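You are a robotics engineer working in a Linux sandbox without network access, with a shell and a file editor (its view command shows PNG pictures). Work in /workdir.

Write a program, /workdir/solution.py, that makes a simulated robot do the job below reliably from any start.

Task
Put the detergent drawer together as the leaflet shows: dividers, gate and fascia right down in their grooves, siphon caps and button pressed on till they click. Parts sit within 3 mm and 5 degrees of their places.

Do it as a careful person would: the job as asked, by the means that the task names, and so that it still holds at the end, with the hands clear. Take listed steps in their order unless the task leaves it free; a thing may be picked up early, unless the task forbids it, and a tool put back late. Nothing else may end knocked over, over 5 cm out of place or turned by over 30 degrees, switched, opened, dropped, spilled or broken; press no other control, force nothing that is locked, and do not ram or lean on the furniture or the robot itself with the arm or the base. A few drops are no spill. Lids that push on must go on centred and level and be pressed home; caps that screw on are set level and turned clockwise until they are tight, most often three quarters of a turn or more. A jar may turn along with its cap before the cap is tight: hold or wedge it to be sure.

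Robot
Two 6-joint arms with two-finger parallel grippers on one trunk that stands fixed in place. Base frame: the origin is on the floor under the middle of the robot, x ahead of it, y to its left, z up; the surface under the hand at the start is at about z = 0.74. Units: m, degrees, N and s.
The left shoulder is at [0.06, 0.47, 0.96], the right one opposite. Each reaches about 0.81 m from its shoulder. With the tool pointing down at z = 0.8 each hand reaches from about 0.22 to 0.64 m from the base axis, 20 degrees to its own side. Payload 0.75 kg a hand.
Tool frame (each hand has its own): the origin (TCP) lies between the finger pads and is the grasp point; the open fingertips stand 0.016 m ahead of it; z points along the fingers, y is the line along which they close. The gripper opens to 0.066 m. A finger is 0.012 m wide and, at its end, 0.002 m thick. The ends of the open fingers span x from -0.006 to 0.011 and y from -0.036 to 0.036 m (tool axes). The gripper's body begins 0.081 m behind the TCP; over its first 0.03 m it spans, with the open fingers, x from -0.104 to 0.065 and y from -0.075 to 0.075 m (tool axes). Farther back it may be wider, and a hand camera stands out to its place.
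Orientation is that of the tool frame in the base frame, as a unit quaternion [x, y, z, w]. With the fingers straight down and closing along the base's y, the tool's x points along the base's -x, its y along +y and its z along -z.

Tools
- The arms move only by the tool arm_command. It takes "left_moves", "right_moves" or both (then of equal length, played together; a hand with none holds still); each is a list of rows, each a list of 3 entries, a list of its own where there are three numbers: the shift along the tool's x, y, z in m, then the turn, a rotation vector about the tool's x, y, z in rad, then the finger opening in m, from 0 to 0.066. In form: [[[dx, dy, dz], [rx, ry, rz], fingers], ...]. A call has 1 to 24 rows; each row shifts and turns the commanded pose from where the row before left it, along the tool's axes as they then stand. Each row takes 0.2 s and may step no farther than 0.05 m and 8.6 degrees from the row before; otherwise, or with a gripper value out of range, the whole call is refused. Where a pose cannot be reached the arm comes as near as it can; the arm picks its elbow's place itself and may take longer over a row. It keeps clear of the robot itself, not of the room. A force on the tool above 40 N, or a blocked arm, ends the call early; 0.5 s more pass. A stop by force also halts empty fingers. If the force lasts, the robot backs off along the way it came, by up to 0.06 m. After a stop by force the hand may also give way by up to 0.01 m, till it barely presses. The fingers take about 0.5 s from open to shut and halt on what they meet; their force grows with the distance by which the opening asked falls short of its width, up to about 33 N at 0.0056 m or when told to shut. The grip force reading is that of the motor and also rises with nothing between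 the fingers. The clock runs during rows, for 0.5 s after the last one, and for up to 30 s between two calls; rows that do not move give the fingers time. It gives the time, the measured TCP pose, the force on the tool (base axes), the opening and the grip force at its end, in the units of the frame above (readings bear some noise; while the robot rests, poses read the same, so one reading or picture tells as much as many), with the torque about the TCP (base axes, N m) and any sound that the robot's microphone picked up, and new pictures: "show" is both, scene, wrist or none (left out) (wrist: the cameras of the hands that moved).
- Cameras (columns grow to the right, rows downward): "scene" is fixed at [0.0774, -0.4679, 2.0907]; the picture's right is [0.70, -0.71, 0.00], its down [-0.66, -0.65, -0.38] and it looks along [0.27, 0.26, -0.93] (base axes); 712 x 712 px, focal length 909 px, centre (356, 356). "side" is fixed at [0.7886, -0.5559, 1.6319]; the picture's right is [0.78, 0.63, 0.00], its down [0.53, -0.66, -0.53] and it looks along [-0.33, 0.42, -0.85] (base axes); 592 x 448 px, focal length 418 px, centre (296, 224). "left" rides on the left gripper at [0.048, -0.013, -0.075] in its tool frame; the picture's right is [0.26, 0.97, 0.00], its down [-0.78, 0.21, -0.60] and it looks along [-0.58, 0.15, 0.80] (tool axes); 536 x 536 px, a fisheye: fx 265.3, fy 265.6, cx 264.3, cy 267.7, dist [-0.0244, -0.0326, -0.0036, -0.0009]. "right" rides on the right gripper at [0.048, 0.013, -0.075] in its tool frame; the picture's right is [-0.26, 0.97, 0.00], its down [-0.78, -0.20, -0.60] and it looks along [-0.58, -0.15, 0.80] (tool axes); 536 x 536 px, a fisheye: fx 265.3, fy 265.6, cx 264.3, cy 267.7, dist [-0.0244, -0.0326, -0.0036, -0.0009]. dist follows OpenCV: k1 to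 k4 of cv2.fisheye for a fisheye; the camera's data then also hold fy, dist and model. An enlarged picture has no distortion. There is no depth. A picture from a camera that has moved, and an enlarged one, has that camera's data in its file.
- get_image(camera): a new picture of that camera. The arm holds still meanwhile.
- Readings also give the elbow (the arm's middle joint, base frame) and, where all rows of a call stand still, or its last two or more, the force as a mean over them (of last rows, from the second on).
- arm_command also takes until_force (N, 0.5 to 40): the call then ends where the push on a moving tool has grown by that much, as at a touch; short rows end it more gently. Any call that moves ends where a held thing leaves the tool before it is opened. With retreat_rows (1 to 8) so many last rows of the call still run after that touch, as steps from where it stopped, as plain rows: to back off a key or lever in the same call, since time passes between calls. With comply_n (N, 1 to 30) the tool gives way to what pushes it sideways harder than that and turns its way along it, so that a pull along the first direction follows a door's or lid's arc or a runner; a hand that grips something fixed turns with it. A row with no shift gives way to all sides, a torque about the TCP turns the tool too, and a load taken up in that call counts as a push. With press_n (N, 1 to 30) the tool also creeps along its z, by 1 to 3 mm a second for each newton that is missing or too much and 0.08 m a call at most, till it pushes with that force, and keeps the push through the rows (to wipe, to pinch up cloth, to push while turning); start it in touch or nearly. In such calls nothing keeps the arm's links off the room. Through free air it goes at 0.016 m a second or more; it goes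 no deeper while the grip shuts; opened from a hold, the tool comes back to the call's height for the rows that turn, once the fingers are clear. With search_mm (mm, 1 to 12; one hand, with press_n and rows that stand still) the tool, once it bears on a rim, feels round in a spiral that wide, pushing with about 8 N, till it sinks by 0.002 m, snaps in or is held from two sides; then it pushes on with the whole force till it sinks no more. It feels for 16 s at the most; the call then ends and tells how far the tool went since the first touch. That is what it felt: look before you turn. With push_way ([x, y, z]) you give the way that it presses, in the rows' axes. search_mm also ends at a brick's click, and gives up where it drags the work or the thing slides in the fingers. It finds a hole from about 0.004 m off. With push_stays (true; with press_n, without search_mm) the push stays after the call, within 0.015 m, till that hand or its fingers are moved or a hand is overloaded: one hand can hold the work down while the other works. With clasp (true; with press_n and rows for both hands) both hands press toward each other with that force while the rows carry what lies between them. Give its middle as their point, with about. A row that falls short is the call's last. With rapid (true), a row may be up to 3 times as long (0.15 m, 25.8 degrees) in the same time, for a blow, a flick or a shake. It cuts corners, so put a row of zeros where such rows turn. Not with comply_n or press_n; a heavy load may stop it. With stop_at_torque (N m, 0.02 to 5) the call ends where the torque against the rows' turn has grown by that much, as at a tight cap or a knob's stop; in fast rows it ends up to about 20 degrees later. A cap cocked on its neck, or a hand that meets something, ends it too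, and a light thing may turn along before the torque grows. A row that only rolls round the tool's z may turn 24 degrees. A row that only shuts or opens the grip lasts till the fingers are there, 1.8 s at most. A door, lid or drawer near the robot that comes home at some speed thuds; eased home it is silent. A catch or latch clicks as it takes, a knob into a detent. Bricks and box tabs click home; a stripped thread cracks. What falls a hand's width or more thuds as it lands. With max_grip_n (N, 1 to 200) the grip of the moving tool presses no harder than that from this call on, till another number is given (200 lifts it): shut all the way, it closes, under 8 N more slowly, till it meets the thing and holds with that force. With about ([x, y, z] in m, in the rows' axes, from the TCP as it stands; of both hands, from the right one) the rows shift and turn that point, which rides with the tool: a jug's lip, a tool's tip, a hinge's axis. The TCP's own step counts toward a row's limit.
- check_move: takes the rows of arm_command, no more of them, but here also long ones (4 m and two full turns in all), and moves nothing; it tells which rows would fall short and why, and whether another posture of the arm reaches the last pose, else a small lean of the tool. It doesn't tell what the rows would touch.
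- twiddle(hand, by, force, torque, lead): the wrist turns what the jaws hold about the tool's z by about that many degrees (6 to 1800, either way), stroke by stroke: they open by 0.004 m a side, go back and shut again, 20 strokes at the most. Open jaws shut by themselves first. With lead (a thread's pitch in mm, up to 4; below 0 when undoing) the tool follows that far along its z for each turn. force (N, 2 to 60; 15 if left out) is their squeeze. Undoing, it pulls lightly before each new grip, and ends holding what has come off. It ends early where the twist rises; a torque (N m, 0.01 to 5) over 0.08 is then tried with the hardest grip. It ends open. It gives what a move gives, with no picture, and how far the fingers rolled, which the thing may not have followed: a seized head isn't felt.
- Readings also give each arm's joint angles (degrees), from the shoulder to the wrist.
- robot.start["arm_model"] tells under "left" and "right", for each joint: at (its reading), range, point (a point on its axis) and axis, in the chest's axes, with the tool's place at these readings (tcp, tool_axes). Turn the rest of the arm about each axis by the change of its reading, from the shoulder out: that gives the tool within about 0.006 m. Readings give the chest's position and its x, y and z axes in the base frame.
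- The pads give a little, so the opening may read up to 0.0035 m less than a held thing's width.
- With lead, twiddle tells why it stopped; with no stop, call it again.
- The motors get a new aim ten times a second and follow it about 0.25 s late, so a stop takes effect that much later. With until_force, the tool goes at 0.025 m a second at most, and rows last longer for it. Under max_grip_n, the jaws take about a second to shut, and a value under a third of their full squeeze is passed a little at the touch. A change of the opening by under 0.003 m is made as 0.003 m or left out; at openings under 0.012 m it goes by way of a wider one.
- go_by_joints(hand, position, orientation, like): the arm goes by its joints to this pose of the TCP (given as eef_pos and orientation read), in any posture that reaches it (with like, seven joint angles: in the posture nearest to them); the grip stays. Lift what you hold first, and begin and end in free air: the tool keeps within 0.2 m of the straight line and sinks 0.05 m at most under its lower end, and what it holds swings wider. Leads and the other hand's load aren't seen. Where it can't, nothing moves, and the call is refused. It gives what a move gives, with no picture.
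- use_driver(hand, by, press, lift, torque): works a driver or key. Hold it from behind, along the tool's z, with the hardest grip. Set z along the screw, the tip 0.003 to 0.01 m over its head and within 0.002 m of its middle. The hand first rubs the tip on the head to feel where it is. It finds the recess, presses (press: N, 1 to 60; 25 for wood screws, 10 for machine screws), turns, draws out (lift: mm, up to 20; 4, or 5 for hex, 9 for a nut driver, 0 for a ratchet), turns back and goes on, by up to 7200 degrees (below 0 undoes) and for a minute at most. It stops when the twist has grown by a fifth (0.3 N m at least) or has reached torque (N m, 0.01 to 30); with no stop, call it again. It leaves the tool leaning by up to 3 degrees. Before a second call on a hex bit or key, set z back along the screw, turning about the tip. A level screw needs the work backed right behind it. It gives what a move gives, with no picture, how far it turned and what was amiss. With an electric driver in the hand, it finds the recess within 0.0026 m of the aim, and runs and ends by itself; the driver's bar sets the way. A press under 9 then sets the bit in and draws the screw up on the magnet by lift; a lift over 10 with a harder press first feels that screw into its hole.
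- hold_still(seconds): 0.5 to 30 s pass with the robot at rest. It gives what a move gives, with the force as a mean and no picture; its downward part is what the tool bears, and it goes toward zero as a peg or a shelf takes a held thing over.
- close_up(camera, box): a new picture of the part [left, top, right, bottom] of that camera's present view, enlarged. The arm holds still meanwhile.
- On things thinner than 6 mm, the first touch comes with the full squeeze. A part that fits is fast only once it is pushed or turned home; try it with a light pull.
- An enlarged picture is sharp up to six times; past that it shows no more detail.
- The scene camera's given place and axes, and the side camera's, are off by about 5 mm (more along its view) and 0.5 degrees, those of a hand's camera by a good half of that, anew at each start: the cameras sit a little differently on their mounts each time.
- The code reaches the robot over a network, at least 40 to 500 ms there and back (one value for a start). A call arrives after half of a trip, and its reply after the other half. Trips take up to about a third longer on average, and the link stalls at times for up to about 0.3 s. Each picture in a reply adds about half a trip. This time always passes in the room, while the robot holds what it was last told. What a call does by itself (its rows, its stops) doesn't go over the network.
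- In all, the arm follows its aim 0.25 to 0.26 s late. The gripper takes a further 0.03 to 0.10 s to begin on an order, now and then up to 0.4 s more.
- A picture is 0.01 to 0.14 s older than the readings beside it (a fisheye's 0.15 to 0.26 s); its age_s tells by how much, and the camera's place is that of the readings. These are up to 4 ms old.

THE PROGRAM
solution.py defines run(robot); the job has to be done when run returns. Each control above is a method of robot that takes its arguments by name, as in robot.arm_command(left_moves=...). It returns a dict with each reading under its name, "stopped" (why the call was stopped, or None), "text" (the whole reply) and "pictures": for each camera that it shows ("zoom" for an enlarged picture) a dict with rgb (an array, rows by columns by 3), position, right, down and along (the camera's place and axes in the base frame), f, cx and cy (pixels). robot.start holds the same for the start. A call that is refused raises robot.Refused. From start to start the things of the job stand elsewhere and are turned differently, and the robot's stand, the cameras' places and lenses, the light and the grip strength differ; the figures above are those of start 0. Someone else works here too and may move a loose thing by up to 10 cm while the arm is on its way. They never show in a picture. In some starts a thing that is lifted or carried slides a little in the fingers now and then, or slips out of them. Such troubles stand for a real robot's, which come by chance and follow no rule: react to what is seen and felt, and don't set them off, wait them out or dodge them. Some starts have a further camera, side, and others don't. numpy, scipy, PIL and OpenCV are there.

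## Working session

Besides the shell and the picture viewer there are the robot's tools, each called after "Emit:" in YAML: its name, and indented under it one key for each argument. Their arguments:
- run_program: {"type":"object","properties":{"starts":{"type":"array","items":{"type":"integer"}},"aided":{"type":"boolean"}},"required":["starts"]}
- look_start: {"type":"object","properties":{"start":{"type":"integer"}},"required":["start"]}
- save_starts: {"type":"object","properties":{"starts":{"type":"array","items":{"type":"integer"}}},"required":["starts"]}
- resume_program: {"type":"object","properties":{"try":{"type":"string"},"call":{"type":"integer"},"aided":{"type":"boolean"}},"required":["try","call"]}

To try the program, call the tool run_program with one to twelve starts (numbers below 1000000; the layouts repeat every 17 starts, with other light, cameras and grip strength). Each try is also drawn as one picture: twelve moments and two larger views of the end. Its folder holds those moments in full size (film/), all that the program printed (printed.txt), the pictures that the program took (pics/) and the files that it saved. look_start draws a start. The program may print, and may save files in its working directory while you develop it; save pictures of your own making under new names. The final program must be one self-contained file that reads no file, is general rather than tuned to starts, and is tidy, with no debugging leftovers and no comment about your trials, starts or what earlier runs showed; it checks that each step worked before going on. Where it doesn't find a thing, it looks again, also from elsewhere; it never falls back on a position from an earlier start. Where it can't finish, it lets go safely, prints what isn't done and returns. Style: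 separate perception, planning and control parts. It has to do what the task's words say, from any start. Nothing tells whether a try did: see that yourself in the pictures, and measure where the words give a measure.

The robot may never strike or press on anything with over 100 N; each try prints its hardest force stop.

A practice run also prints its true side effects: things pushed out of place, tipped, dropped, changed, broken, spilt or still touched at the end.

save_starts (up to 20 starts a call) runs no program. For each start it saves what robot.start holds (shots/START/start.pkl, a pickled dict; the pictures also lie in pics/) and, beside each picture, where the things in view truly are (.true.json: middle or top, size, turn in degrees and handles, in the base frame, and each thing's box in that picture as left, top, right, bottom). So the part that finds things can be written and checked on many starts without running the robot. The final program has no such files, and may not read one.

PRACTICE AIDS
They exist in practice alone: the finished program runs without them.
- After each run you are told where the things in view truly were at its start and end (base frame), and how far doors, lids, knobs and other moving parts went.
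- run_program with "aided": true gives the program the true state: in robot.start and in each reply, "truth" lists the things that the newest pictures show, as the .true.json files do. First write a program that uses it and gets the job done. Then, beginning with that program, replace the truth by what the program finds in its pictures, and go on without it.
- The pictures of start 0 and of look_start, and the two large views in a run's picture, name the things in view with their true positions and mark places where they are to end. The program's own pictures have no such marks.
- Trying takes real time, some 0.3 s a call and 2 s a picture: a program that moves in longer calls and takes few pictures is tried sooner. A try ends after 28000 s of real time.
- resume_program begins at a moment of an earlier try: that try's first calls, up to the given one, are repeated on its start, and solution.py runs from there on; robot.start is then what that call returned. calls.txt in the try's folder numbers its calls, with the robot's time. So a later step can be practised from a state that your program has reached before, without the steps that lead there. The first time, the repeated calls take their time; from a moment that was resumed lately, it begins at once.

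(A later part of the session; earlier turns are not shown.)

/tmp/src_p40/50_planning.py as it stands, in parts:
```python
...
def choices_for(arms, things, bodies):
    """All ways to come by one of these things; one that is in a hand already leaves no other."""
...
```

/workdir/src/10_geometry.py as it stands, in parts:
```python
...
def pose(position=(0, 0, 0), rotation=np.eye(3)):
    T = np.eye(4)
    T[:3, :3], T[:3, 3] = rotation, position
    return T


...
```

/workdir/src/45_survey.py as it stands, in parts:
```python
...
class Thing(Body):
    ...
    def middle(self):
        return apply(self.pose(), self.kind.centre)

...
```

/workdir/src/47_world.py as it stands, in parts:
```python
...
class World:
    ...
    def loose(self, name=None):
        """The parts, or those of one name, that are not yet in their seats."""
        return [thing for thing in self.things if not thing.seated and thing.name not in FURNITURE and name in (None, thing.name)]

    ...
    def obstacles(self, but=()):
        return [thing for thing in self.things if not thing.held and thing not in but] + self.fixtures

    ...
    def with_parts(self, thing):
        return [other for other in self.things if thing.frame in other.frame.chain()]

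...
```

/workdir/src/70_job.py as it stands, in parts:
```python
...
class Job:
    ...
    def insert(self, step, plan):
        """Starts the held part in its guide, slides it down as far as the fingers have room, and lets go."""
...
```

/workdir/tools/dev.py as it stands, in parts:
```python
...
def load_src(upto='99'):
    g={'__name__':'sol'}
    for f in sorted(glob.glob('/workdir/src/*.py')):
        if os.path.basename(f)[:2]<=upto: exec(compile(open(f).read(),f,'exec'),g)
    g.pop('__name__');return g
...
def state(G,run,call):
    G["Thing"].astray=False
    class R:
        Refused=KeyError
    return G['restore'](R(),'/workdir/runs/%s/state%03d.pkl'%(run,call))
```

View /workdir/view/a.png

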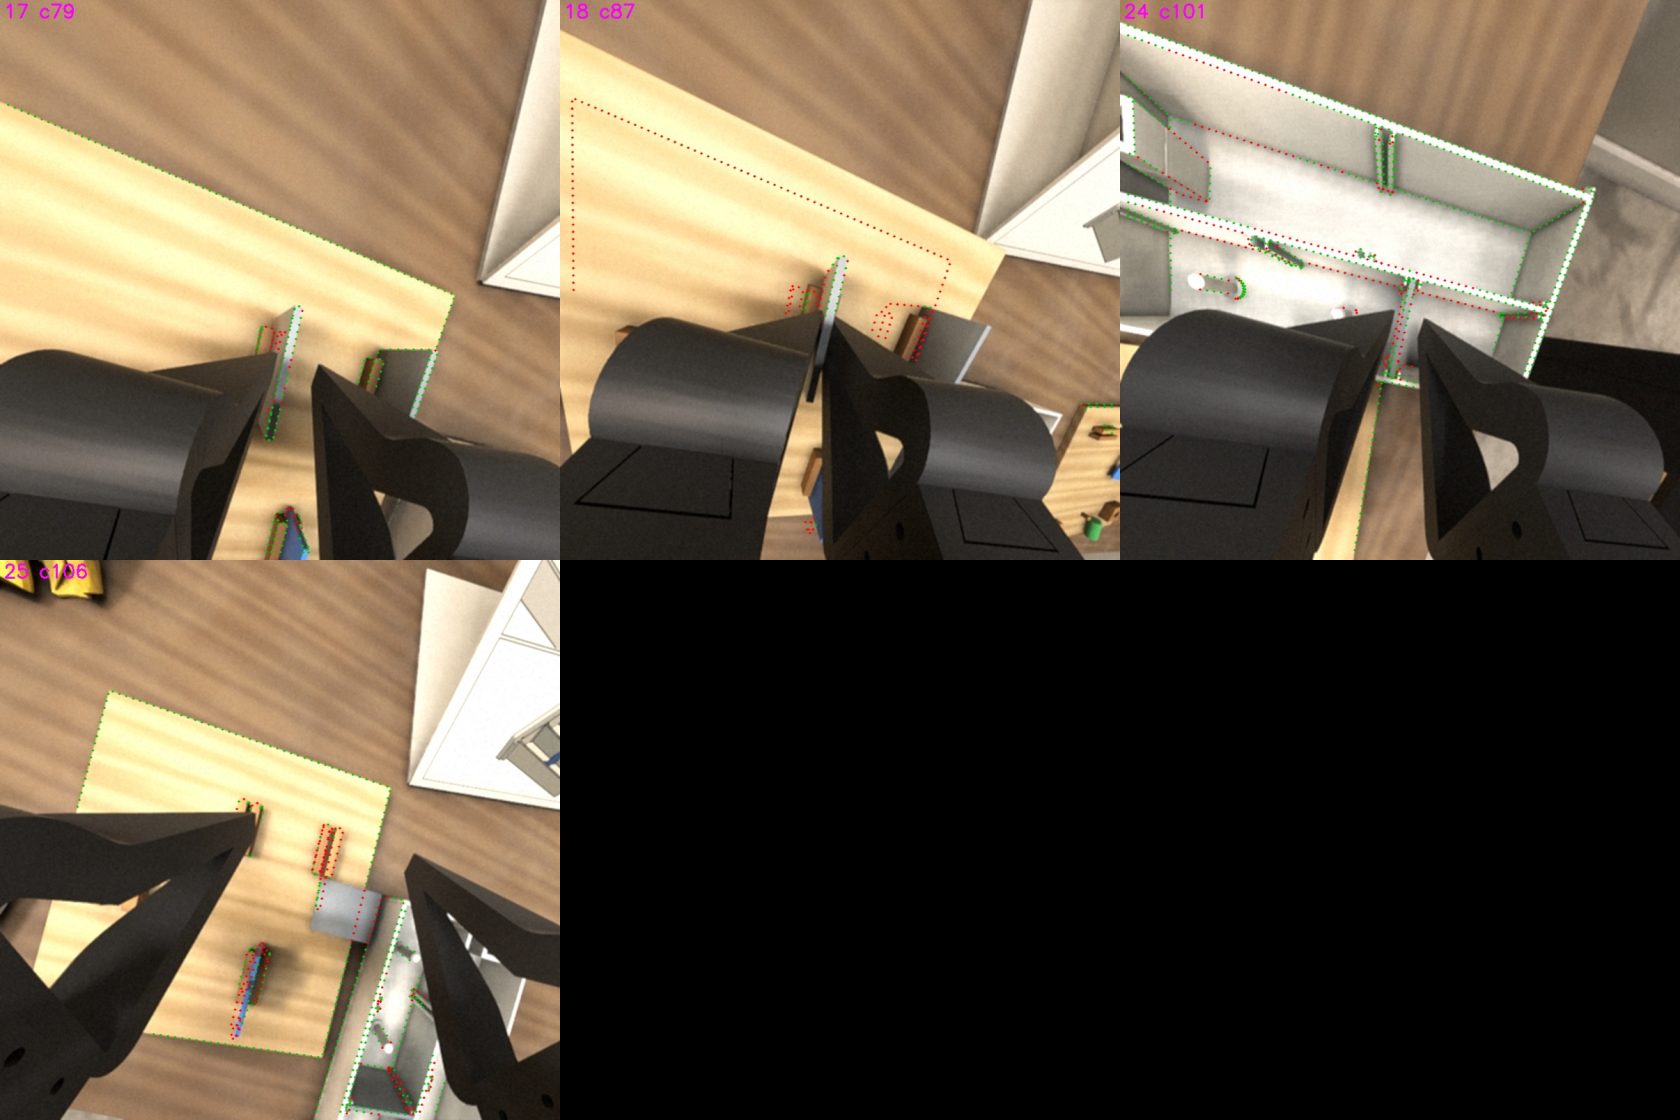

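```bash
cd /workdir && sed -n '/^\[7[0-9] /,/^\[90 /p' runs/057_start158/notes.txt | cut -c1-220 | head -50; python3 - <<'EOF'
import pickle
f=open('/workdir/runs/057_start158/log.pkl','rb'); i=0
while True:
    try: n,kw,d,t=pickle.load(f)
    except EOFError: break
    if 76<=i<=90 and n!='close_up': print(i,n,len(kw.get('left_moves',[])),d['left_eef_pos'],d['left_wrist_force'],d['left_wrist_torque'],d['left_width'],d['left_grip_force'],[l for l in d['text'].splitlines() if 'heard' in l])
    i+=1
EOF
grep -n "divider board\|siphon board" -B1 -A8 src/25_shapes.py | head -70
```

```text
[73 182s] look 15 [-3.24 -4.16 -0.22 -1.33 -2.01 -4.21] drawe:0.55 divid:0.72 gate:0.46 short:0.48 short:0.38
[73 182s] take short divider left -2.12 lean 23.0 [-5.27  0.   40.4 ] 0.003 0.013000000000000001
[77 190s] look 16 [ 0.21  0.19 -0.08 -0.16  0.21 -0.07] divid:0.78 gate:0.36 short:0.72 short:0.67
[78 193s]   aim [ 0.1   1.15 -0.65  0.01  0.22  0.02] [ 0.7 -1.8  3.1]
[79 193s] look 17 [ 0.06 -0.26  0.11  0.04  0.12  0.07] divid:0.80 gate:0.42 short:0.64 short:0.78
[80 196s]   aim [-1.08 -0.54 -1.09 -0.1  -0.04  0.03] [ 1.7 -1.9  2. ]
[81 198s]   aim [ 0.62 -1.25  0.52 -0.13 -0.14  0.14] [0.7 0.1 2.1]
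[82 200s]   aim [ 0.13 -1.51  1.74 -0.19 -0.17 -0.11] [-1.3  1.6  1.7]
[83 202s]   aim [ 0.82  1.2   0.07  0.17 -0.21  0.45] [-0.5  0.1  1.9]
[84 204s] gripped [-1.65  1.28 -0.41] 0.0019
[87 206s]   in hand [0. 0. 0. 0. 0. 0.]
[87 206s] slid in hand [ 2.04 -0.06 -1.42]
[87 206s] look 18 [ 1.71  0.25 -0.3  -0.21  0.23  0.06] divid:0.05 sipho:0.66 short:0.49 short:0.09
[89 220s] checkpoint hover
[90 220s]   in hand [0. 0. 0. 0. 0. 0.]
76 arm_command 8 [0.5843, 0.1583, 0.818] [-2.9, 2.3, 0.0] [-0.06, -0.16, -0.07] 0.0159 0.0 []
78 arm_command 7 [0.5848, 0.1564, 0.8078] [0.7, -1.8, 3.1] [0.01, 0.14, 0.06] 0.0159 0.0 []
80 arm_command 7 [0.5855, 0.1574, 0.79] [1.7, -1.9, 2.0] [0.05, 0.11, 0.06] 0.0159 0.0 []
81 arm_command 7 [0.5838, 0.1581, 0.7884] [0.7, 0.1, 2.1] [0.13, 0.11, 0.02] 0.0159 0.1 []
82 arm_command 7 [0.5843, 0.1583, 0.7872] [-1.3, 1.6, 1.7] [0.07, 0.09, -0.04] 0.0159 0.0 []
83 arm_command 7 [0.5836, 0.1558, 0.7888] [-0.5, 0.1, 1.9] [0.05, 0.1, 0.03] 0.0159 0.0 []
84 arm_command 2 [0.5858, 0.1582, 0.7889] [1.3, 0.2, 6.0] [0.24, 0.09, 0.1] 0.0019 33.5 []
85 arm_command 10 [0.5836, 0.1602, 0.8204] [1.7, -0.7, -4.2] [0.12, 0.22, 0.07] 0.0019 33.6 []
88 arm_command 24 [0.5169, 0.0739, 0.8766] [-8.6, 7.6, -0.7] [-0.06, -0.14, 0.01] 0.0019 32.6 []
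89 arm_command 23 [0.4345, 0.0038, 0.857] [-5.2, 5.1, -1.4] [-0.1, -0.05, 0.04] 0.0019 33.3 []
87-RAILS = ((5, 50), (70, 50), (38, -60))
88:HOLDERS = {"button": ("siphon board", [(70, -70, 10)]),
89:           **dict.fromkeys(("short divider", "gate"), ("divider board", [(x, y, 9) for x, y in RAILS]))}
90-
91-
92-class Kind:
93-    """A shape, the ways it can rest, and the turns about z that leave it the same."""
94-
95-    def __init__(self, shape, rests=(), turns=1, stands=True):
96-        self.solids, self.tone, self.turns = shape, shape[0].tone, turns
97-        self.corners = np.concatenate([solid.corners for solid in shape])
--
120-    "drawer": Kind(drawer_shape()),
121:    "divider board": Kind(divider_board_shape()),
122:    "siphon board": Kind(siphon_board_shape()),
123-    "cover": Kind(cover_shape(), (), 2),
124-    "gate": Kind(solids("blue", box((-26.5, 26.5), (-1.5, 1.5), (0, 40)), box((-11, 11), (-1.5, 1.5), (40, 54))),
125-                 (X,), 2, stands=False),
126-    "cap": Kind(solids("green", lathe([(8, 0), (8, 38.5), (6.5, 40)]))
127-                + solids("hole", lathe([(4.5, -0.05), (4.5, 0.5)])), (Y,), 24),
128-    "button": Kind(button_shape(), (Y, X), 2, stands=False),
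129-    "fascia": Kind(fascia_shape(), (Y, -Y)),
130-    "long divider": Kind(long_divider_shape(), (X, -X)),
--
132-}
133:FURNITURE = ("drawer", "siphon board", "divider board", "leaflet")
134-END_FOR_END = pose((0, 0, 0.04), rot(Y, 180))  # of a cap
135-BACK_TO_FRONT = pose((-0.012, 0, 0), rot(Z, 180))  # of the fascia
136-
137-
138-class Approach:
139-    """How a part comes at its guide (drawer's axes).
140-
141-    A plate has hardly any play, so it comes tilted: its low corner enters with room to spare,
```

```bash
cd /workdir && sed -n '1,/^class Entry/p' src/55_stations.py
```

```text
MODEL_PLACE = flat_pose(0.4, 0, TABLE, 0)
POOR = -7.5


def flat_poses(xs, ys, yaws):
    """A grid of poses on the table."""
    poses = np.tile(np.array([flat_pose(0, 0, TABLE, yaw) for yaw in yaws]), (len(xs), len(ys), 1, 1, 1))
    poses[..., 0, 3], poses[..., 1, 3] = xs[:, None, None], ys[:, None]
    return poses


def footprint(corners):
    """Points, a centimetre apart, over the rectangle that these corners cover."""
    low, high = corners.min(0), corners.max(0)
    xs, ys = (np.linspace(a, b, int((b - a) / 0.01) + 2) for a, b in zip(low[:2], high[:2]))
    return np.array(box(xs, ys, (0,)))


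def placed(poses, points):
    return np.swapaxes(poses[..., :3, :3] @ points.T + poses[..., :3, 3:], -1, -2)


def as_far_as(steps, step):
    """The relief of the drawer, at a model place, with all that the leaflet puts in before this step."""
    parts = [Thing(s.name, MODEL_PLACE @ s.seat) for s in steps[:steps.index(step)]]
    return Relief([Thing("drawer", MODEL_PLACE)] + parts)


def step_quality(step, choices, relief, arms, stations):
    """How well a step can be done with the drawer at each of these stations."""
    best = np.full(len(stations), -np.inf)
    for choice in choices:
        quality = choice.quality + choice.leaving(MODEL_PLACE @ step.seat, relief, step.release)[0]
        quality = (quality + sight_quality(choice.arm, step.name, choice.grips)).ravel()
        rows = np.argsort(-quality)[:80]
        rows = rows[quality[rows] > -np.inf]
        if len(rows):
            tools = stations[:, None] @ choice.tools(step.seat).reshape(-1, 4, 4)[rows]
            best = np.maximum(best, (quality[rows] + reach_quality(choice.arm, tools)).max(1))
    if step.clicks:
        tops = placed(stations, apply(step.seat, KINDS[step.name].top[None]))[:, 0]
        best += np.max([pressing_tools(arm, tops, (0, 180))[1].max(1) for arm in arms], 0)
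    return best


class Stations:
    """Places to which the drawer can be slid, on a grid through the place where it stands."""

    CELL, TURN = 0.015, 10

    def __init__(self, world):
        drawer = world.drawer
        (x, y), yaw = drawer.pose()[:2, 3], heading(drawer.pose()[:3, 0])
        steps = [np.arange(min(round((low - at) / self.CELL), -1), max(round((high - at) / self.CELL), 1) + 1)
                 for at, low, high in ((x, 0.29, 0.56), (y, -0.22, 0.16))]
        steps.append(np.arange(-180, 180, self.TURN) // self.TURN)
        self.here = tuple(-axis[0] for axis in steps)
        self.axes = x + steps[0] * self.CELL, y + steps[1] * self.CELL, yaw + steps[2] * self.TURN
        self.poses = flat_poses(*self.axes)
        self.world = world
        self.relief = Relief(world.obstacles(but=world.with_parts(drawer)))
        outline = footprint(drawer.kind.corners)
        self.outline = outline[(np.abs(outline) > np.abs(outline).max(0) - 0.002)[:, :2].any(1)]
        self.crowding = self._crowding(self.poses, self.outline)

    def _crowding(self, poses, outline):
        """From 0 with room all round, over 1 close to something, to 100 in its way or off the table."""
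        points = placed(poses, outline)
        low, near, wide = (self.relief.under(points, margin).max(-1) - TABLE for margin in (2, 9, 25))
        inside = (points[..., 0] - self.world.edge[0] - self.world.edge[1] * points[..., 1]).min(-1)
        return 100.0 * ((low > 0.002) | (inside < 0.005)) + (near > 0.002) + 2 * (wide > 0.03) + (inside < 0.03)

    def qualities(self, step, choices, relief, arms):
        """How well a step can be done at every third station."""
        chosen = (self.crowding < 100) & (np.indices(self.crowding.shape).sum(0) % 3 == sum(self.here) % 3)
        chosen[self.here] = True
        quality = np.full(chosen.shape, -np.inf)
        quality[chosen] = step_quality(step, choices, relief, arms, self.poses[chosen])
        for part in self.world.loose(step.name):
            if not part.held:
                local = placed(np.linalg.inv(self.poses[chosen]), part.kind.skin[::8] @ part.pose()[:3, :3].T + part.pose()[:3, 3])
                distance = norm(np.maximum(np.abs(local[..., :2]) - self.outline[:, :2].max(0), 0), axis=-1).min(1)
                quality[chosen] -= 5 * (1 - ramp(distance, 0.01, 0.055)) ** 2
        if step.name == "fascia":
            quality[chosen] += self.room_for_fascia(step, self.poses[chosen])
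        return quality

    def room_for_fascia(self, step, poses):
        """From 0 where the fascia, which juts out and reaches down to the table, has room, to -inf where it has none."""
        crowding = self._crowding(poses, footprint(apply(step.seat, KINDS[step.name].corners)))
        return np.where(crowding < 100, -2 * crowding, -np.inf)

    def _tolls(self, choices):
        """For the best grips on the drawer: what it costs to be at each station with it."""
        ranked = sorted(((quality, choice, k) for choice in choices for k, quality in enumerate(choice.quality)),
                        key=lambda grip: -grip[0])[:60]
        near = ndimage.binary_dilation(self.crowding < 100) | (np.abs(
            np.moveaxis(np.indices(self.crowding.shape), 0, -1) - self.here).max(-1) < 3)
        tolls = np.full((len(ranked),) + near.shape, np.inf, np.float32)
        for toll, (_, choice, k) in zip(tolls, ranked):
            toll[near] = 1 + 2 * self.crowding[near] - reach_quality(choice.arm, self.poses[near] @ choice.grips.poses[k])
        return ranked, tolls / 100

    def plan_slide(self, choices, qualities):
        """A grip on the drawer, and its way to where the first of the steps can be done and all suit best; or None."""
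        if not choices:
            return None
        overall = 0.3 * self.crowding
        for rank, quality in enumerate(q for q in qualities if q.max() > -np.inf):
            overall = overall + (0.85 ** (rank - 1) if rank else 2) * np.clip(quality.max() - quality, 0.7, 5 if rank else 10)
        possible = qualities[0] > -np.inf
        ranked, tolls = self._tolls(choices)
        costs = np.full(tolls.shape, np.inf, np.float32)
        costs[(slice(None),) + self.here] = [-0.5 * quality for quality, _, _ in ranked]
        for _ in range(40):
            neighbours = ndimage.minimum_filter(costs, footprint=ndimage.generate_binary_structure(3, 1)[None], mode="nearest")
            costs = np.minimum(costs, neighbours + tolls)
        cells = np.moveaxis(np.indices(possible.shape), 0, -1)
        ideal = cells.reshape(-1, 3)[np.argmin(np.where(possible, overall, np.inf))]
        total = costs + np.where(possible, overall, 1000 + self.crowding + np.abs(cells - ideal).sum(-1))
        grip, *cell = np.unravel_index(total.argmin(), total.shape)
        way = [tuple(cell)]
        while way[-1] != self.here:
            around = [tuple(np.clip(np.add(way[-1], move), 0, np.array(possible.shape) - 1)) for move in box(*[(-1, 0, 1)] * 3)]
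            way.append(min(around, key=lambda cell: costs[grip][cell]))
        if len(way) == 1:
            return None
        marks = np.array([[axis[k] for axis, k in zip(self.axes, cell)] for cell in way[::-1]])
        marks[1:-1] = (marks[:-2] + 2 * marks[1:-1] + marks[2:]) / 4
        plan = Plan(-total.min(), ranked[grip][1], ranked[grip][2], self.poses[tuple(cell)])
        plan.way, plan.cell = [flat_pose(x, y, TABLE, yaw) for x, y, yaw in marks], tuple(cell)
        return plan


def free_spots(world, relief, kind, rest):
    """Poses in which a thing rests so on a level spot, and how much room there is around each."""
    spots = flat_poses(np.arange(0.27, 0.6, 0.025), np.arange(-0.5, 0.5, 0.025), np.arange(0, 360, 22.5)).reshape(-1, 4, 4)
    T = kind.resting(rest, 0, 0, 0)
    points = placed(spots, footprint(apply(T, kind.corners)))
    floor = ground(slabs(world.things), spots[:, :3, 3])
    flat = (relief.under(points, 10).max(1) < floor + 0.002) & (relief.under(points, 1).min(1) > floor - 0.002)
    inside = (points[..., 0] - world.edge[0] - world.edge[1] * points[..., 1]).min(1)
    flat &= inside > 0.04
    goals = spots[flat] @ T
    goals[:, 2, 3] += floor[flat] - TABLE
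    quality = -sum(ramp(relief.under(points[flat], margin).max(1) - floor[flat], 0.003, 0.04) for margin in (20, 35, 55))
    for part in set(world.loose()) & set(relief.bodies):
        quality -= 2 * (1 - ramp(norm(points[flat] - part.middle(), axis=-1).min(1) - part.kind.radius, 0.03, 0.08))
    quality -= 2 * ramp(np.abs(goals[:, 1, 3]), 0.3, 0.5) + 2 * (1 - ramp(inside[flat], 0.04, 0.11))
    rows = np.argsort(-quality + 0.3 * np.random.default_rng(0).random(len(quality)))[:1200]
    return goals[rows], quality[rows]


def over_drawer(world, tools):
    """From 0 to 1: how far a leaning hand hangs into the circle in which the drawer turns."""
    hands = tools[..., :3, 3] - 0.11 * tools[..., :3, 2]
    return ramp(lean(tools), 15, 35) * (1 - ramp(norm((hands - world.drawer.middle())[..., :2], axis=-1), 0.17, 0.27))


def plan_setting_down(arms, step, choices, step_relief, world):
    """A way to put a part down so that it can be taken to its seat from there, or at least be stood up; or None."""
    kind, grips = KINDS[step.name], GRIPS[step.name]
    thing = max(choices, key=lambda choice: choice.quality.max()).thing
    choices = [choice for choice in choices if choice.thing is thing]
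    others = world.obstacles(but=[thing])
    relief = Relief(others)
    onward = leaving_quality(MODEL_PLACE @ step.seat @ grips.poses, grips.widths, step_relief, step.release)[0]
    onward = np.tile(onward.reshape(kind.turns, -1).max(0), kind.turns) + sight_quality(arms[0], step.name, grips)
    in_stages = thing.sprawls() and len(kind.steady) == len(kind.rests)
    if in_stages:
        onward = np.maximum(onward, leaving_quality(MODEL_PLACE @ grips.poses, grips.widths, Relief([]), 0.002)[0] - 6)
    offers = []
    for rest in kind.steady:
        T = kind.resting(rest, 0, 0, 0)
        goals, quality = free_spots(world, relief, kind, rest)
        again = taking_quality(MODEL_PLACE @ T @ grips.poses, grips, Relief([]), Relief([Thing(step.name, MODEL_PLACE @ T)]))
        again += onward
        rows = np.argsort(-again)[:60]
        tools = goals[:, None] @ grips.poses[rows]
        hemmed = relief.overlap(tools.reshape(-1, 4, 4), HAND_CORNERS, 14).reshape(tools.shape[:2]) > -0.003
        again = again[rows] - 2 * over_drawer(world, tools) - 5 * hemmed
        quality += np.max([(again + reach_quality(arm, tools)).max(1) for arm in arms], 0)
        quality -= 3 * (norm(goals[:, :3, 3] - thing.pose()[:3, 3], axis=1) < 0.06) * (goals[:, :3, 2] @ thing.pose()[:3, 2] > 0.8)
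        there = np.full(len(goals), -np.inf)
        for choice in choices:
            first = (choice.quality + choice.leaving(MODEL_PLACE @ T, Relief([]), 0.002)[0]).ravel()
            rows = np.argsort(-first)[:60]
            tools = goals[:, None] @ choice.tools(np.eye(4)).reshape(-1, 4, 4)[rows]
            there = np.maximum(there, (first[rows] + reach_quality(choice.arm, tools)).max(1))
        offers += [offer for offer in zip(quality + there, goals) if offer[0] > -np.inf]
    for _, goal in sorted(offers, key=lambda offer: -offer[0])[:40]:
        plan = plan_move(choices, goal, relief, 0.002, by_sight=False)
        if plan:
            there = Thing(step.name, plan.goal)
            for choice in choices_for(arms, [there], others + [there]):
                seated = choice.leaving(MODEL_PLACE @ step.seat, step_relief, step.release)[0][:, choice.grips.seats]
                stood_up = choice.leaving(MODEL_PLACE, Relief([]), 0.002)[0]
                if np.isfinite(seated).any() or in_stages and there.lies() and np.isfinite(stood_up).any():
                    return plan
    return None


def plan_clearing(world, arms, steps, step):
    """A way to put aside another part that keeps the gripper from this step's part; or None."""
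    def ease(but):
        return max((choice.quality.max() for choice in choices_for(arms, wanted, world.obstacles(but))), default=-100)

    wanted = world.loose(step.name)
    near = [part for part in world.loose() if part not in wanted and not part.held
            and any(norm(part.middle() - thing.middle()) < part.kind.radius + thing.kind.radius + 0.08 for thing in wanted)]
    for part in sorted(near, key=lambda part: -ease([part])):
        choices = choices_for(arms, [part], world.obstacles())
        if choices and ease([part]) > ease([]) + 1 or ease(near) > ease([]) + 50:
            later = next(later for later in steps if later.name == part.name and not later.done)
            plan = choices and plan_setting_down(arms, later, choices, as_far_as(steps, later), world)
            if plan:
                return plan
    return None


def plan_seating(world, arms, step, station):
    """The best way to take a step's part to its seat, were the drawer at this station; or None."""
    drawer = world.drawer
    here, drawer.frame.T = drawer.frame.T, station
    try:
        choices = choices_for(arms, world.loose(step.name), world.obstacles())
        return plan_move(choices, station @ step.seat, Relief(world.obstacles()), step.release)
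    finally:
        drawer.frame.T = here


def plan_sliding(world, arms, step, stations, qualities):
    """A way to slide the drawer to a station that keeps its promise when all around it is counted in; or None."""
    choices, quality, cells = choices_for(arms, [world.drawer], world.obstacles()), qualities[0], np.indices(qualities[0].shape)
    for _ in range(12):
        slide = stations.plan_slide(choices, qualities)
        if not slide or quality[slide.cell] == -np.inf:
            return slide
        there = plan_seating(world, arms, step, slide.goal)
        worth = there.quality if there else -np.inf
        note("  station", slide.goal[:2, 3], round(heading(slide.goal[:3, 0])), quality[slide.cell].round(1), round(worth, 1))  #DEV
        if worth > quality[slide.cell] - 2:
            return slide
        near = (np.abs(np.moveaxis(cells, 0, -1) - slide.cell) <= (3, 3, 2)).all(-1)
        near[stations.here] = False
        quality[near] = np.minimum(quality[near], worth)
        if not quality[stations.here] < quality.max() - 2.5:
            break
    return None


def plan_next(world, arms, steps, step, done_before):
    """What to do next for a step, and the plan: "seat" its part, "slide" the drawer, "set down" or "clear" a part."""
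    def want(step):
        anywhere = world.obstacles(but=world.with_parts(world.drawer))
        return step, choices_for(arms, world.loose(step.name), anywhere), as_far_as(steps, step), arms

    choices, step_relief = choices_for(arms, world.loose(step.name), world.obstacles()), as_far_as(steps, step)
    plan, stations = plan_seating(world, arms, step, world.drawer.pose()), Stations(world)
    quality = stations.qualities(*want(step))
    if step.name == "fascia" and stations.room_for_fascia(step, world.drawer.pose()[None]) == -np.inf and done_before.count("slide") < 4:
        plan = None
    if not plan:
        quality[stations.here] = -np.inf
    if any(choice.thing.astray for choice in choices):
        detour = None if plan else plan_setting_down(arms, step, choices, step_relief, world)
        if plan or detour:
            return ("seat", plan) if plan else ("set down", detour)
    note("next", step.name, plan and round(plan.quality, 1), quality[stations.here].round(1), "best", quality.max().round(1))  #DEV
    if quality.max() < POOR and "clear" not in done_before:
        detour = plan_clearing(world, arms, steps, step)
        if detour:
            return "clear", detour
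    if quality.max() < POOR and choices and "set down" not in done_before:
        detour = plan_setting_down(arms, step, choices, step_relief, world)
        if detour and detour.quality > quality.max() + 1.5:
            return "set down", detour
    if quality[stations.here] < quality.max() - 2.5 and not (plan and "slide" in done_before):
        qualities = [quality] + [stations.qualities(*want(later)) for later in steps[steps.index(step) + 1:]]
        slide = plan_sliding(world, arms, step, stations, qualities)
        if slide:
            return "slide", slide
    if plan:
        return "seat", plan
    detour = choices and plan_setting_down(arms, step, choices, step_relief, world)
    if not detour and choices and choices[0].thing.held:
        detour = plan_putting_away(world, choices[0].arm)
    detour = detour or plan_clearing(world, arms, steps, step)
    if not detour:
        raise Trouble("there is no way to get the %s to its place" % step.name)
    return "set down", detour


def plan_freeing(world, arms, step):
    """A way to slide the drawer off whatever may be under its fascia; or None."""
    stations = Stations(world)
    room = stations.room_for_fascia(step, stations.poses) - np.where(stations.crowding < 100, 0, np.inf)
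    if room[stations.here] > min(room.max(), 0) - 1:
        return None
    room[stations.here] = -np.inf
    return stations.plan_slide(choices_for(arms, [world.drawer], world.obstacles()), [room])


def plan_again(world, plan, step):
    """The plan brought up to date with what was seen since; None if it has lost much of its worth."""
    relief = Relief(world.obstacles(but=[plan.thing]))
    choices = choices_for([plan.arm], [plan.thing], world.obstacles())
    if step:
        fresh = plan_move(choices, world.drawer.pose() @ step.seat, relief, step.release)
    else:
        fresh = plan_move(choices, plan.goal, relief, 0.002, by_sight=False)
    return fresh if fresh and fresh.quality > plan.quality - 3 else None


def plan_putting_away(world, arm):
    """The best free spot on which to put what an arm holds; askew if it has turned too far between the pads."""
    kind, relief = arm.holds.kind, Relief(world.obstacles())
    choices, closing = choices_for([arm], [arm.holds], []), arm.holds.frame.T[1, :3]
    offers = []
    for tilt, rest in itertools.product(range(-180, 180, 15), kind.rests):
        R = rest @ rot(closing, tilt)
        tool = pose(rotation=R) @ inverse(arm.holds.frame.T)
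        offers += [(abs(tilt) + lean(tool) / 2, R)] * int(level_enough(tool, 50))
    for limit, (_, R) in itertools.product((0.002, 0.02), sorted(offers, key=lambda offer: offer[0])):
        goals, quality = free_spots(world, relief, kind, R)
        quality += reach_quality(arm, goals @ inverse(arm.holds.frame.T))
        for row in np.argsort(-quality)[:20]:
            plan = plan_move(choices, goals[row], relief, limit, by_sight=False)
            if plan:
                return plan
    raise Trouble("there is no room to lay down the %s" % arm.holds.name)


def plan_end_views(arm, cap):
    """Tool poses, the best first, from which the hand's camera faces an end of a lying cap."""
    axis, start = cap.pose()[:3, 2], arm.tool()
    eye = arm.camera.frame.world()[:3, 3] - cap.middle()
    offers = []
    for offset in (0.08, -0.08, 0.11, -0.11, 0.14, -0.14):
        shift = (offset * unit(axis * (1, 1, 0)) - eye) * (1, 1, 0)
        sight = eye + shift - np.sign(offset) * 0.02 * axis
        facing, ahead = np.sign(offset) * unit(sight) @ axis, -unit(sight) @ arm.camera.frame.world()[:3, 2]
        tool = shifted(start, shift)
        quality = min(facing, 0.55) + 0.3 * min(ahead, 0.8) - norm(shift) / 3 + 0.04 * reach_quality(arm, tool[None])[0]
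        if facing > 0.4 and quality > -np.inf and trunk_clearance(arm, tool[None])[0] > 0.025:
            offers.append((quality, tool))
    return [tool for _, tool in sorted(offers, key=lambda offer: -offer[0])]


def apart(tools, other):
    """For each tool pose, how far its hand stays from the other arm."""
    elbow, wrist = other.kinematics.links(other.q)[1][2:4]
    points = np.vstack([apply(other.tool(), HAND_POINTS[::3]), np.linspace(elbow, wrist, 12)])
    return cKDTree(points).query(placed(tools, HAND_CORNERS))[0].min(-1)


def plan_side_view(watcher, holder, relief):
    """A way for the free hand to where its camera sees the part in the other one from the side; or None."""
    def axes(ahead, up):
        return np.c_[unit(np.cross(np.cross(ahead, up), ahead)), unit(np.cross(ahead, up)), ahead]

    thing, hand = holder.holds, Body(hand_shapes(holder.width), holder.frame)
    camera, points = watcher.camera.nominal, apply(thing.pose(), thing.kind.skin[:40])
    gaze = axes(unit(unit(FINGERTIP - camera[:3, 3]) + 0.6 * Z), X)
    offers = []
    for yaw, dip, distance in itertools.product(range(0, 360, 15), (20, 28, 36, 44), (0.2, 0.25, 0.3, 0.36)):
        sight = rot(Z, yaw) @ rot(Y, dip) @ X
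        eye = thing.middle() - distance * sight
        turns = np.array([rot(sight, roll) @ axes(sight, Z) @ gaze.T for roll in (0, -30, 30, -60, 60)])
        tools = np.array([pose(eye - R @ camera[:3, 3], R) for R in turns])
        quality = reach_quality(watcher, tools) + (lean(tools) / 52) ** 2 - np.array([0, 0.05, 0.05, 0.2, 0.2])
        if quality.max() > -np.inf:
            hidden = cast([hand, *relief.bodies], eye, unit(points - eye))[0] < norm(points - eye, axis=1)
            quality += 3 * abs(sight @ holder.tool()[:3, 1]) - dip / 30 - 6 * distance - 6 * hidden.mean()
            offers += [offer for offer in zip(quality, tools) if offer[0] > -np.inf]
    for _, tool in sorted(offers, key=lambda offer: -offer[0]):
        if relief.rise(tool[None], WIDEST, 14)[0] < -0.02 and apart(tool[None], holder)[0] > 0.12:
            way = plan_way(watcher, tool, relief)
            if watcher.can_follow(way) and apart(np.array([watcher.calibration.true_pose(q) for q in way]), holder).min() > 0.1:
                return way
    return None


def plan_search(world, arms):
    """Arms and tool poses from which a hand's camera looks down on the boards and on the table between them."""
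    spots = [board.middle() for board in world.boards]
    spots += [np.array([x, y, TABLE]) for x in (0.3, 0.5) for y in (-0.4, -0.2, 0, 0.2, 0.4)]
    turns = np.array([pose(rotation=rot(Z, yaw) @ DOWN @ rot(Y, tilt)) for yaw in range(0, 360, 30) for tilt in (0, 15)])
    for spot in spots:
        offers = []
        for arm in arms:
            tools = turns.copy()
            tools[:, :3, 3] = spot - turns[:, :3, :3] @ apply(arm.camera.nominal, (0, -0.05, 0.25))
            offers += [(quality, arm, tool) for quality, tool in zip(reach_quality(arm, tools), tools)
                       if quality > -np.inf and not arm.holds]
        if offers:
            yield max(offers, key=lambda offer: offer[0])[1:]


class Entry:
```

```bash
cd /workdir && sed -n '1,135p' src/50_planning.py; sed -n 60,135p src/25_shapes.py
```

```text
# ======================================================================================
# Planning
# ======================================================================================

class Relief:
    """How high things stand over each spot of the table."""

    LOW, SHAPE = np.array([-0.1, -0.9]), (1100, 1700)

    def __init__(self, bodies):
        self.bodies, self.height = bodies, np.full(self.SHAPE, TABLE, np.float32)
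        for body in bodies:
            for solid in body.solids:
                self._add(solid, body.frame.world())
        self._grown = {}

    def _add(self, solid, T):
        corners = (apply(T, solid.corners)[:, :2] - self.LOW) / MM
        low = np.clip(np.floor(corners.min(0)), 0, self.SHAPE).astype(int)
        high = np.clip(np.ceil(corners.max(0)) + 1, 0, self.SHAPE).astype(int)
        spots = np.moveaxis(np.mgrid[low[0]:high[0], low[1]:high[1]], 0, -1) * MM + self.LOW
        normals = solid.normals @ T[:3, :3].T
        room = solid.offsets + normals @ T[:3, 3] - spots @ normals[:, :2].T
        slope = np.where(np.abs(normals[:, 2]) < 1e-6, 1e-6, normals[:, 2])
        top, bottom = (room / slope)[..., slope > 0].min(-1), (room / slope)[..., slope < 0].max(-1)
        patch = self.height[low[0]:high[0], low[1]:high[1]]
        patch[:] = np.where(top >= bottom, np.maximum(patch, top), patch)

    def under(self, points, margin):
        """The greatest height within so many millimetres of each point."""
        if margin not in self._grown:
            disc = cv2.getStructuringElement(cv2.MORPH_ELLIPSE, (2 * margin + 1,) * 2)
            self._grown[margin] = cv2.dilate(self.height, disc)
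        cells = np.clip(np.rint((points[..., :2] - self.LOW) / MM).astype(int), 0, np.array(self.SHAPE) - 1)
        return self._grown[margin][cells[..., 0], cells[..., 1]]

    def overlap(self, poses, points, margin):
        """For each pose, how far these points of it must rise to be clear."""
        placed = points @ np.swapaxes(poses[:, :3, :3], 1, 2) + poses[:, None, :3, 3]
        return (self.under(placed, margin) - placed[..., 2]).max(1)

    def rise(self, tools, openings, margin):
        """For each tool pose, how far the gripper must rise to be clear, by a margin in millimetres."""
        gaps = np.broadcast_to(openings, len(tools))[:, None, None] / 2 * FINGER_SIDES[:, None] * Y
        return np.maximum(self.overlap(tools, FINGER_POINTS + gaps, margin), self.hand_rise(tools, margin))

    def hand_rise(self, tools, margin):
        """The same for the gripper's body alone, which is less surely placed than its fingers."""
        return self.overlap(tools, HAND_POINTS, 7 + min(3 * margin, 13)) + (1 + min(2 * margin, 15)) * MM


MARGINS = (1, 2, 4)
LEAST_SLACK = 4.5
ROOM_TO_LEAVE = 0.010


def lean(tools):
    return np.degrees(np.arccos(np.clip(-tools[..., 2, 2], -1, 1)))


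def trunk_clearance(arm, tools):
    """How far the hand stays from the bar in front of the trunk and from its arm's own foot."""
    x, y, z = np.moveaxis(tools[:, :3, :3] @ HAND_CORNERS.T + tools[:, :3, 3:], 1, 0)
    radius = np.hypot(x - arm.kinematics.shoulder[0], y - arm.kinematics.shoulder[1])
    bar = np.minimum(np.maximum(x - 0.185, z - 0.85), np.maximum(x - 0.13, z - 0.92))
    return np.minimum(bar, np.maximum(radius - 0.11, z - 0.95)).min(1)


def reach_quality(arm, tools):
    """From 0 for poses that the arm takes with ease, down to -inf for those out of its reach.

    Poses at which something has gone wrong before count as harder.
    """
    poses = tools.reshape(-1, 4, 4)
    quality = np.full(len(poses), -np.inf)
    slack = arm.kinematics.slack(arm.calibration.rough_joints_for(poses))
    rows = np.flatnonzero(slack > LEAST_SLACK)
    poses = poses[rows]
    clearance = trunk_clearance(arm, poses)
    poses[:, 2, 3] += 0.05
    slack = np.minimum(slack[rows], arm.kinematics.slack(arm.calibration.rough_joints_for(poses)))
    strain = 3 * ((1 - ramp(slack, 8, 22)) ** 2 + 1 - ramp(slack, LEAST_SLACK, 8) + (1 - ramp(clearance, 0, 0.03)) ** 2)
    for snag in arm.snags:
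        alike = (poses[:, :3, :3] * snag[:3, :3]).sum((1, 2)) > 1 + 2 * np.cos(np.radians(12))
        strain += 1.5 * (alike & (norm(poses[:, :3, 3] - snag[:3, 3], axis=1) < 0.05))
    quality[rows] = np.where((slack > LEAST_SLACK) & (clearance > 0), -strain, -np.inf)
    return quality.reshape(tools.shape[:-2]) - (lean(tools) / 50) ** 2


def level_enough(tools, most=62):
    return (lean(tools) < most) & (np.abs(tools[..., 2, 1]) < 0.62)


def taking_quality(tools, grips, around, with_it, slope=0.0):
    """How freely the gripper gets to these grips on a thing with that slope; around is the relief without it."""
    quality = np.full(len(tools), -np.inf)
    rows = np.flatnonzero(level_enough(tools))
    for margin in MARGINS:
        if len(rows):
            wide = grips.widths[rows] + grips.rooms[rows]
            rise = with_it.rise(tools[rows], wide, margin) - slope * (margin + 1) * MM
            rise = np.maximum(rise, around.rise(tools[rows], grips.widths[rows], margin))
            rows = rows[rise < 0.0007]
            quality[rows] = -2.0 / margin
    return quality - grips.penalties - 4 * np.abs(tools[:, 2, 1])


def leaving_quality(tools, widths, around, limit, most_lean=62):
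    """How freely the gripper can let go at these poses or at most limit above them, and how far above."""
    quality, height = np.full(len(tools), -np.inf), np.zeros(len(tools))
    rows = np.flatnonzero(level_enough(tools, most_lean))
    for margin in MARGINS:
        if len(rows):
            rise = np.max([around.rise(tools[rows], widths[rows] + room, margin) for room in (0, ROOM_TO_LEAVE)], 0)
            rows, rise = rows[rise < limit], np.maximum(rise[rise < limit], 0)
            value = -2.0 / margin - 1.5 * rise / limit
            better = value > quality[rows]
            quality[rows[better]], height[rows[better]] = value[better], rise[better]
    return quality, height


def sight_quality(arm, name, grips):
    """How well the hand's camera sees the foot of a thing held so.

    The fascia hides its channels from the front, and the button its stem from above.
    """
    kind = KINDS[name]
    foot = kind.corners[kind.corners[:, 2] < kind.corners[:, 2].min() + 0.007]
    points = (foot - grips.poses[:, None, :3, 3]) @ grips.poses[:, :3, :3]
    eye, axis = arm.camera.nominal[:3, 3], arm.camera.nominal[:3, 2]
    rays = unit(points - eye)
    ahead = np.cross(rays, FINGERTIP + 0.005 * X - eye)[..., 1] < 0
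    angle = np.where(ahead, np.degrees(np.arccos(rays @ axis)), 90).min(1)
    seen_from = placed(grips.poses, eye[None])[:, 0]
    hidden = {"fascia": 6 * (seen_from[:, 0] < -0.006), "button": 1.5 * ramp(unit(seen_from)[:, 2], 0.8, 0.92)}
    skirts = [box((12 * s, 64 * s), (23.5 * t, 25 * t), (0, 6)) for s in (-1, 1) for t in (-1, 1)]
    return (solids("blue", box((-75, 75), (-29, 29), (6, 8.3)), box((-20, 20), (-2.8, 2.8), (8.3, 21)), *skirts)
            + solids("hole", *(lathe([(12, 8), (12, 8.35)], x) for x in (-55, 55))))


def button_shape():
    arc = np.linspace(0, np.pi / 2, 4)
    octant = [(6 + 2 * np.cos(a) * np.cos(b), 9 + 2 * np.sin(a) * np.cos(b), 5 + 2 * np.sin(b)) for a in arc for b in arc]
    head = [np.multiply(point, signs) + (0, 0, 19) for point in octant for signs in box(*[(-1, 1)] * 3)]
    stem = box((-4, 4), (-6, 6), (1.5, 12)) + box((-2.8, 2.8), (-4.8, 4.8), (0,))
    return solids("orange", head, stem, *(box((x - 0.8, x + 0.8), (-7.6, 7.6), (26, 26.5)) for x in (-4, 0, 4)))


def divider_board_shape():
    rails = [box((x + 1.9 * s, x + 7.9 * s), (y - 20, y + 20), (9, 20)) for x, y in RAILS for s in (-1, 1)]
    rails += [box(xs, (-30, 30), (9, 20)) for xs in ((-60, -51), (-82, -73))]
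    return solids("wood", box((-110, 110), (-120, 120), (0, 9))) + solids("peg", *rails)


def siphon_board_shape():
    holders = [box((x - 20, x + 20), (85 + 1.9 * s, 85 + 7.9 * s), (9, 20)) for x in (-75, 75) for s in (-1, 1)]
    holders += [lathe([(3.8, 9), (3.8, 19)], x, -70, 12) for x in (-70, 0)] + [box((55, 85), (-85, -55), (9, 22))]
    return solids("wood", box((-125, 125), (-120, 120), (0, 9))) + solids("peg", *holders)


GROOVES = ((-36, 1), (38, 1), (-10, -1))
POSTS = (1, 75)
RAILS = ((5, 50), (70, 50), (38, -60))
HOLDERS = {"button": ("siphon board", [(70, -70, 10)]),
           **dict.fromkeys(("short divider", "gate"), ("divider board", [(x, y, 9) for x, y in RAILS]))}


class Kind:
    """A shape, the ways it can rest, and the turns about z that leave it the same."""

    def __init__(self, shape, rests=(), turns=1, stands=True):
        self.solids, self.tone, self.turns = shape, shape[0].tone, turns
        self.corners = np.concatenate([solid.corners for solid in shape])
        self.corners = self.corners[ConvexHull(self.corners).vertices]
        self.centre = (self.corners.min(0) + self.corners.max(0)) / 2
        self.radius = norm(self.corners - self.centre, axis=1).max()
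        extents = np.ptp(self.corners, axis=0)
        self.thin, self.long = 1.0 * (extents < 0.3 * np.median(extents)), np.eye(3)[extents.argmax()]
        self.top = self.corners[self.corners[:, 2] > self.corners[:, 2].max() - 1e-4].mean(0)
        random, sizes = np.random.default_rng(0), np.array([solid.radius ** 2 for solid in shape])
        pieces = [shape[k].corners for k in random.choice(len(shape), 500, p=sizes / sizes.sum())]
        self.skin = np.vstack([self.corners] + [random.dirichlet([1.5 / len(piece)] * len(piece)) @ piece for piece in pieces])
        self.rests = [np.eye(3)] + [rot(axis, 90) for axis in rests]
        self.steady = self.rests[0 if stands else 1:]
        self.flips = [np.eye(4)] + [turned(np.eye(4), rot(axis, 180), self.centre) for axis in (X, Y, Z) if rests]
        self.twins = np.array([pose(rotation=rot(Z, 360 * k / turns)) for k in range(turns)])

    def resting(self, R, x, y, floor):
        """The pose, turned by R, with the middle over (x, y) and the lowest corner on the floor."""
        middle = R @ self.centre
        return pose((x - middle[0], y - middle[1], floor - (self.corners @ R[2]).min()), R)


KINDS = {
    "leaflet": Kind(solids("white", box((-210, 210), (-96, -95), (0,)) + box((-210, 210), (52, 53), (265,)))),
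    "drawer": Kind(drawer_shape()),
    "divider board": Kind(divider_board_shape()),
    "siphon board": Kind(siphon_board_shape()),
    "cover": Kind(cover_shape(), (), 2),
    "gate": Kind(solids("blue", box((-26.5, 26.5), (-1.5, 1.5), (0, 40)), box((-11, 11), (-1.5, 1.5), (40, 54))),
                 (X,), 2, stands=False),
    "cap": Kind(solids("green", lathe([(8, 0), (8, 38.5), (6.5, 40)]))
                + solids("hole", lathe([(4.5, -0.05), (4.5, 0.5)])), (Y,), 24),
    "button": Kind(button_shape(), (Y, X), 2, stands=False),
    "fascia": Kind(fascia_shape(), (Y, -Y)),
    "long divider": Kind(long_divider_shape(), (X, -X)),
    "short divider": Kind(solids("grey", box((-26.5, 26.5), (-1.5, 1.5), (0, 44))), (X,), 2, stands=False),
}
FURNITURE = ("drawer", "siphon board", "divider board", "leaflet")
END_FOR_END = pose((0, 0, 0.04), rot(Y, 180))  # of a cap
BACK_TO_FRONT = pose((-0.012, 0, 0), rot(Z, 180))  # of the fascia
```

```bash
cd /workdir && export OMP_NUM_THREADS=1 OPENBLAS_NUM_THREADS=1 && sed -n '/^class Grips/,$p' src/27_gripper.py; sed -n '/^class Choice/,/^def plan_move/p' src/50_planning.py; sed -n '/^def choices_for/,/^def /p' src/50_planning.py | head -20; cat > exp/f158.py <<'EOF'
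import sys; sys.path.insert(0,'/workdir/tools')
from dev import *
G=load_src(); globals().update(G)
J,ex=state(G,'057_start158',116)
W=J.world
for t in W.things: print(t.name,t.middle().round(4),t.pose()[2,:3],t.seated,t.astray)
step=[s for s in J.steps if not s.done][0]
t=W.loose(step.name)[0]
for but in ([],W.with_parts(W.drawer),W.with_parts(W.drawer)+W.loose('gate')):
    ch=choices_for(J.arms,[t],W.obstacles(but))
    print(len(but),[(c.arm.side,len(c.quality),c.quality.max(),c.grips.seats.sum()) for c in ch])
EOF
python3 exp/f158.py
```

```text
class Grips:
    """Tool poses in a thing's frame, the widths they hold, how much wider the fingers come to them,
    how little they are liked, and whether the thing can be put into the drawer with them."""

    def __init__(self, *columns):
        self.columns = columns
        self.poses, self.widths, self.rooms, self.penalties, self.seats = columns

    def __getitem__(self, rows):
        return Grips(*(column[rows] for column in self.columns))

    def __len__(self):
        return len(self.widths)


def gather(grips):
    return Grips(*(np.array(column) for column in zip(*grips)))


GRIPS = {name: gather((twin @ T, *rest) for twin in KINDS[name].twins for family in families for T, *rest in family)
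         for name, families in PINCHES.items()}
class Choice:
    """The grips with which an arm can take a thing, or the one with which it holds it."""

    def __init__(self, arm, thing, grips, quality):
        self.arm, self.thing, self.grips, self.quality = arm, thing, grips, quality

    def tools(self, goal):
        """The tool's poses for each of the thing's turns at the goal (rows) and each grip."""
        return (goal @ self.thing.kind.twins)[:, None] @ self.grips.poses

    def leaving(self, goal, relief, limit):
        tools = self.tools(goal)
        widths = np.tile(self.grips.widths, len(tools))
        found = leaving_quality(tools.reshape(-1, 4, 4), widths, relief, limit, 78 if self.thing.held else 62)
        return [values.reshape(tools.shape[:2]) for values in found]


def choices_for(arms, things, bodies):
    """All ways to come by one of these things; one that is in a hand already leaves no other."""
    for arm in arms:
        if arm.holds in things:
            grip = gather([(inverse(arm.holds.frame.T), arm.width + 0.001, 0.0, 0.0, arm.holds.may_seat)])
            return [Choice(arm, arm.holds, grip, np.zeros(1))]
    found, with_it = [], Relief(bodies)
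    for thing in things:
        grips = GRIPS[thing.name]
        tools = thing.pose() @ grips.poses
        around, slope = Relief([body for body in bodies if body is not thing]), norm(log_rot(level(thing.pose())))
        free = taking_quality(tools, grips, around, with_it, slope)
        for arm in arms:
            quality = (free + reach_quality(arm, tools)).reshape(thing.kind.turns, -1)
            usable = np.flatnonzero(quality.max(0) > -np.inf)
            rows = quality.argmax(0)[usable] * quality.shape[1] + usable
            if len(rows) and (not arm.holds or arm.holds.name == thing.name):
                found.append(Choice(arm, thing, grips[rows], quality.ravel()[rows]))
    return found


class Plan:
    """Which arm takes a thing with which grip, and where the thing is to go."""

    def __init__(self, quality, choice, index, goal):
        self.quality, self.arm, self.thing, self.goal = quality, choice.arm, choice.thing, goal
        self.grip, self.width, self.room, _, self.seats = choice.grips[index].columns


def plan_move(choices, goal, relief, limit, by_sight=True):
def choices_for(arms, things, bodies):
    """All ways to come by one of these things; one that is in a hand already leaves no other."""
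    for arm in arms:
        if arm.holds in things:
            grip = gather([(inverse(arm.holds.frame.T), arm.width + 0.001, 0.0, 0.0, arm.holds.may_seat)])
            return [Choice(arm, arm.holds, grip, np.zeros(1))]
    found, with_it = [], Relief(bodies)
    for thing in things:
        grips = GRIPS[thing.name]
        tools = thing.pose() @ grips.poses
        around, slope = Relief([body for body in bodies if body is not thing]), norm(log_rot(level(thing.pose())))
        free = taking_quality(tools, grips, around, with_it, slope)
        for arm in arms:
            quality = (free + reach_quality(arm, tools)).reshape(thing.kind.turns, -1)
            usable = np.flatnonzero(quality.max(0) > -np.inf)
            rows = quality.argmax(0)[usable] * quality.shape[1] + usable
            if len(rows) and (not arm.holds or arm.holds.name == thing.name):
                found.append(Choice(arm, thing, grips[rows], quality.ravel()[rows]))
    return found

drawer [ 0.47 -0.03  0.76] [ 0. -0.  1.] False False
long divider [ 0.47 -0.03  0.77] [ 0. -0.  1.] True False
short divider [ 0.43 -0.01  0.77] [0. 0. 1.] True False
divider board [0.54 0.16 0.75] [-0. -0.  1.] False False
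siphon board [ 0.52 -0.36  0.75] [0. 0. 1.] False False
leaflet [ 0.82 -0.13  0.87] [-0.   -0.01  1.  ] False False
cover [ 0.56 -0.44  0.76] [-0.  0.  1.] False False
gate [0.49 0.11 0.78] [-0.    0.09  1.  ] False False
cap [ 0.43 -0.42  0.76] [ 1. -0.  0.] False False
cap [ 0.4  -0.34  0.76] [ 1.    0.   -0.04] False False
button [ 0.48 -0.52  0.75] [-1.    0.01  0.  ] False False
fascia [0.46 0.33 0.75] [-1.  0.  0.] False False
short divider [0.56 0.06 0.75] [-0.  1.  0.] False False
0 []
3 []
4 [('left', 6, np.float64(-5.398643258909031), np.int64(6))]
```

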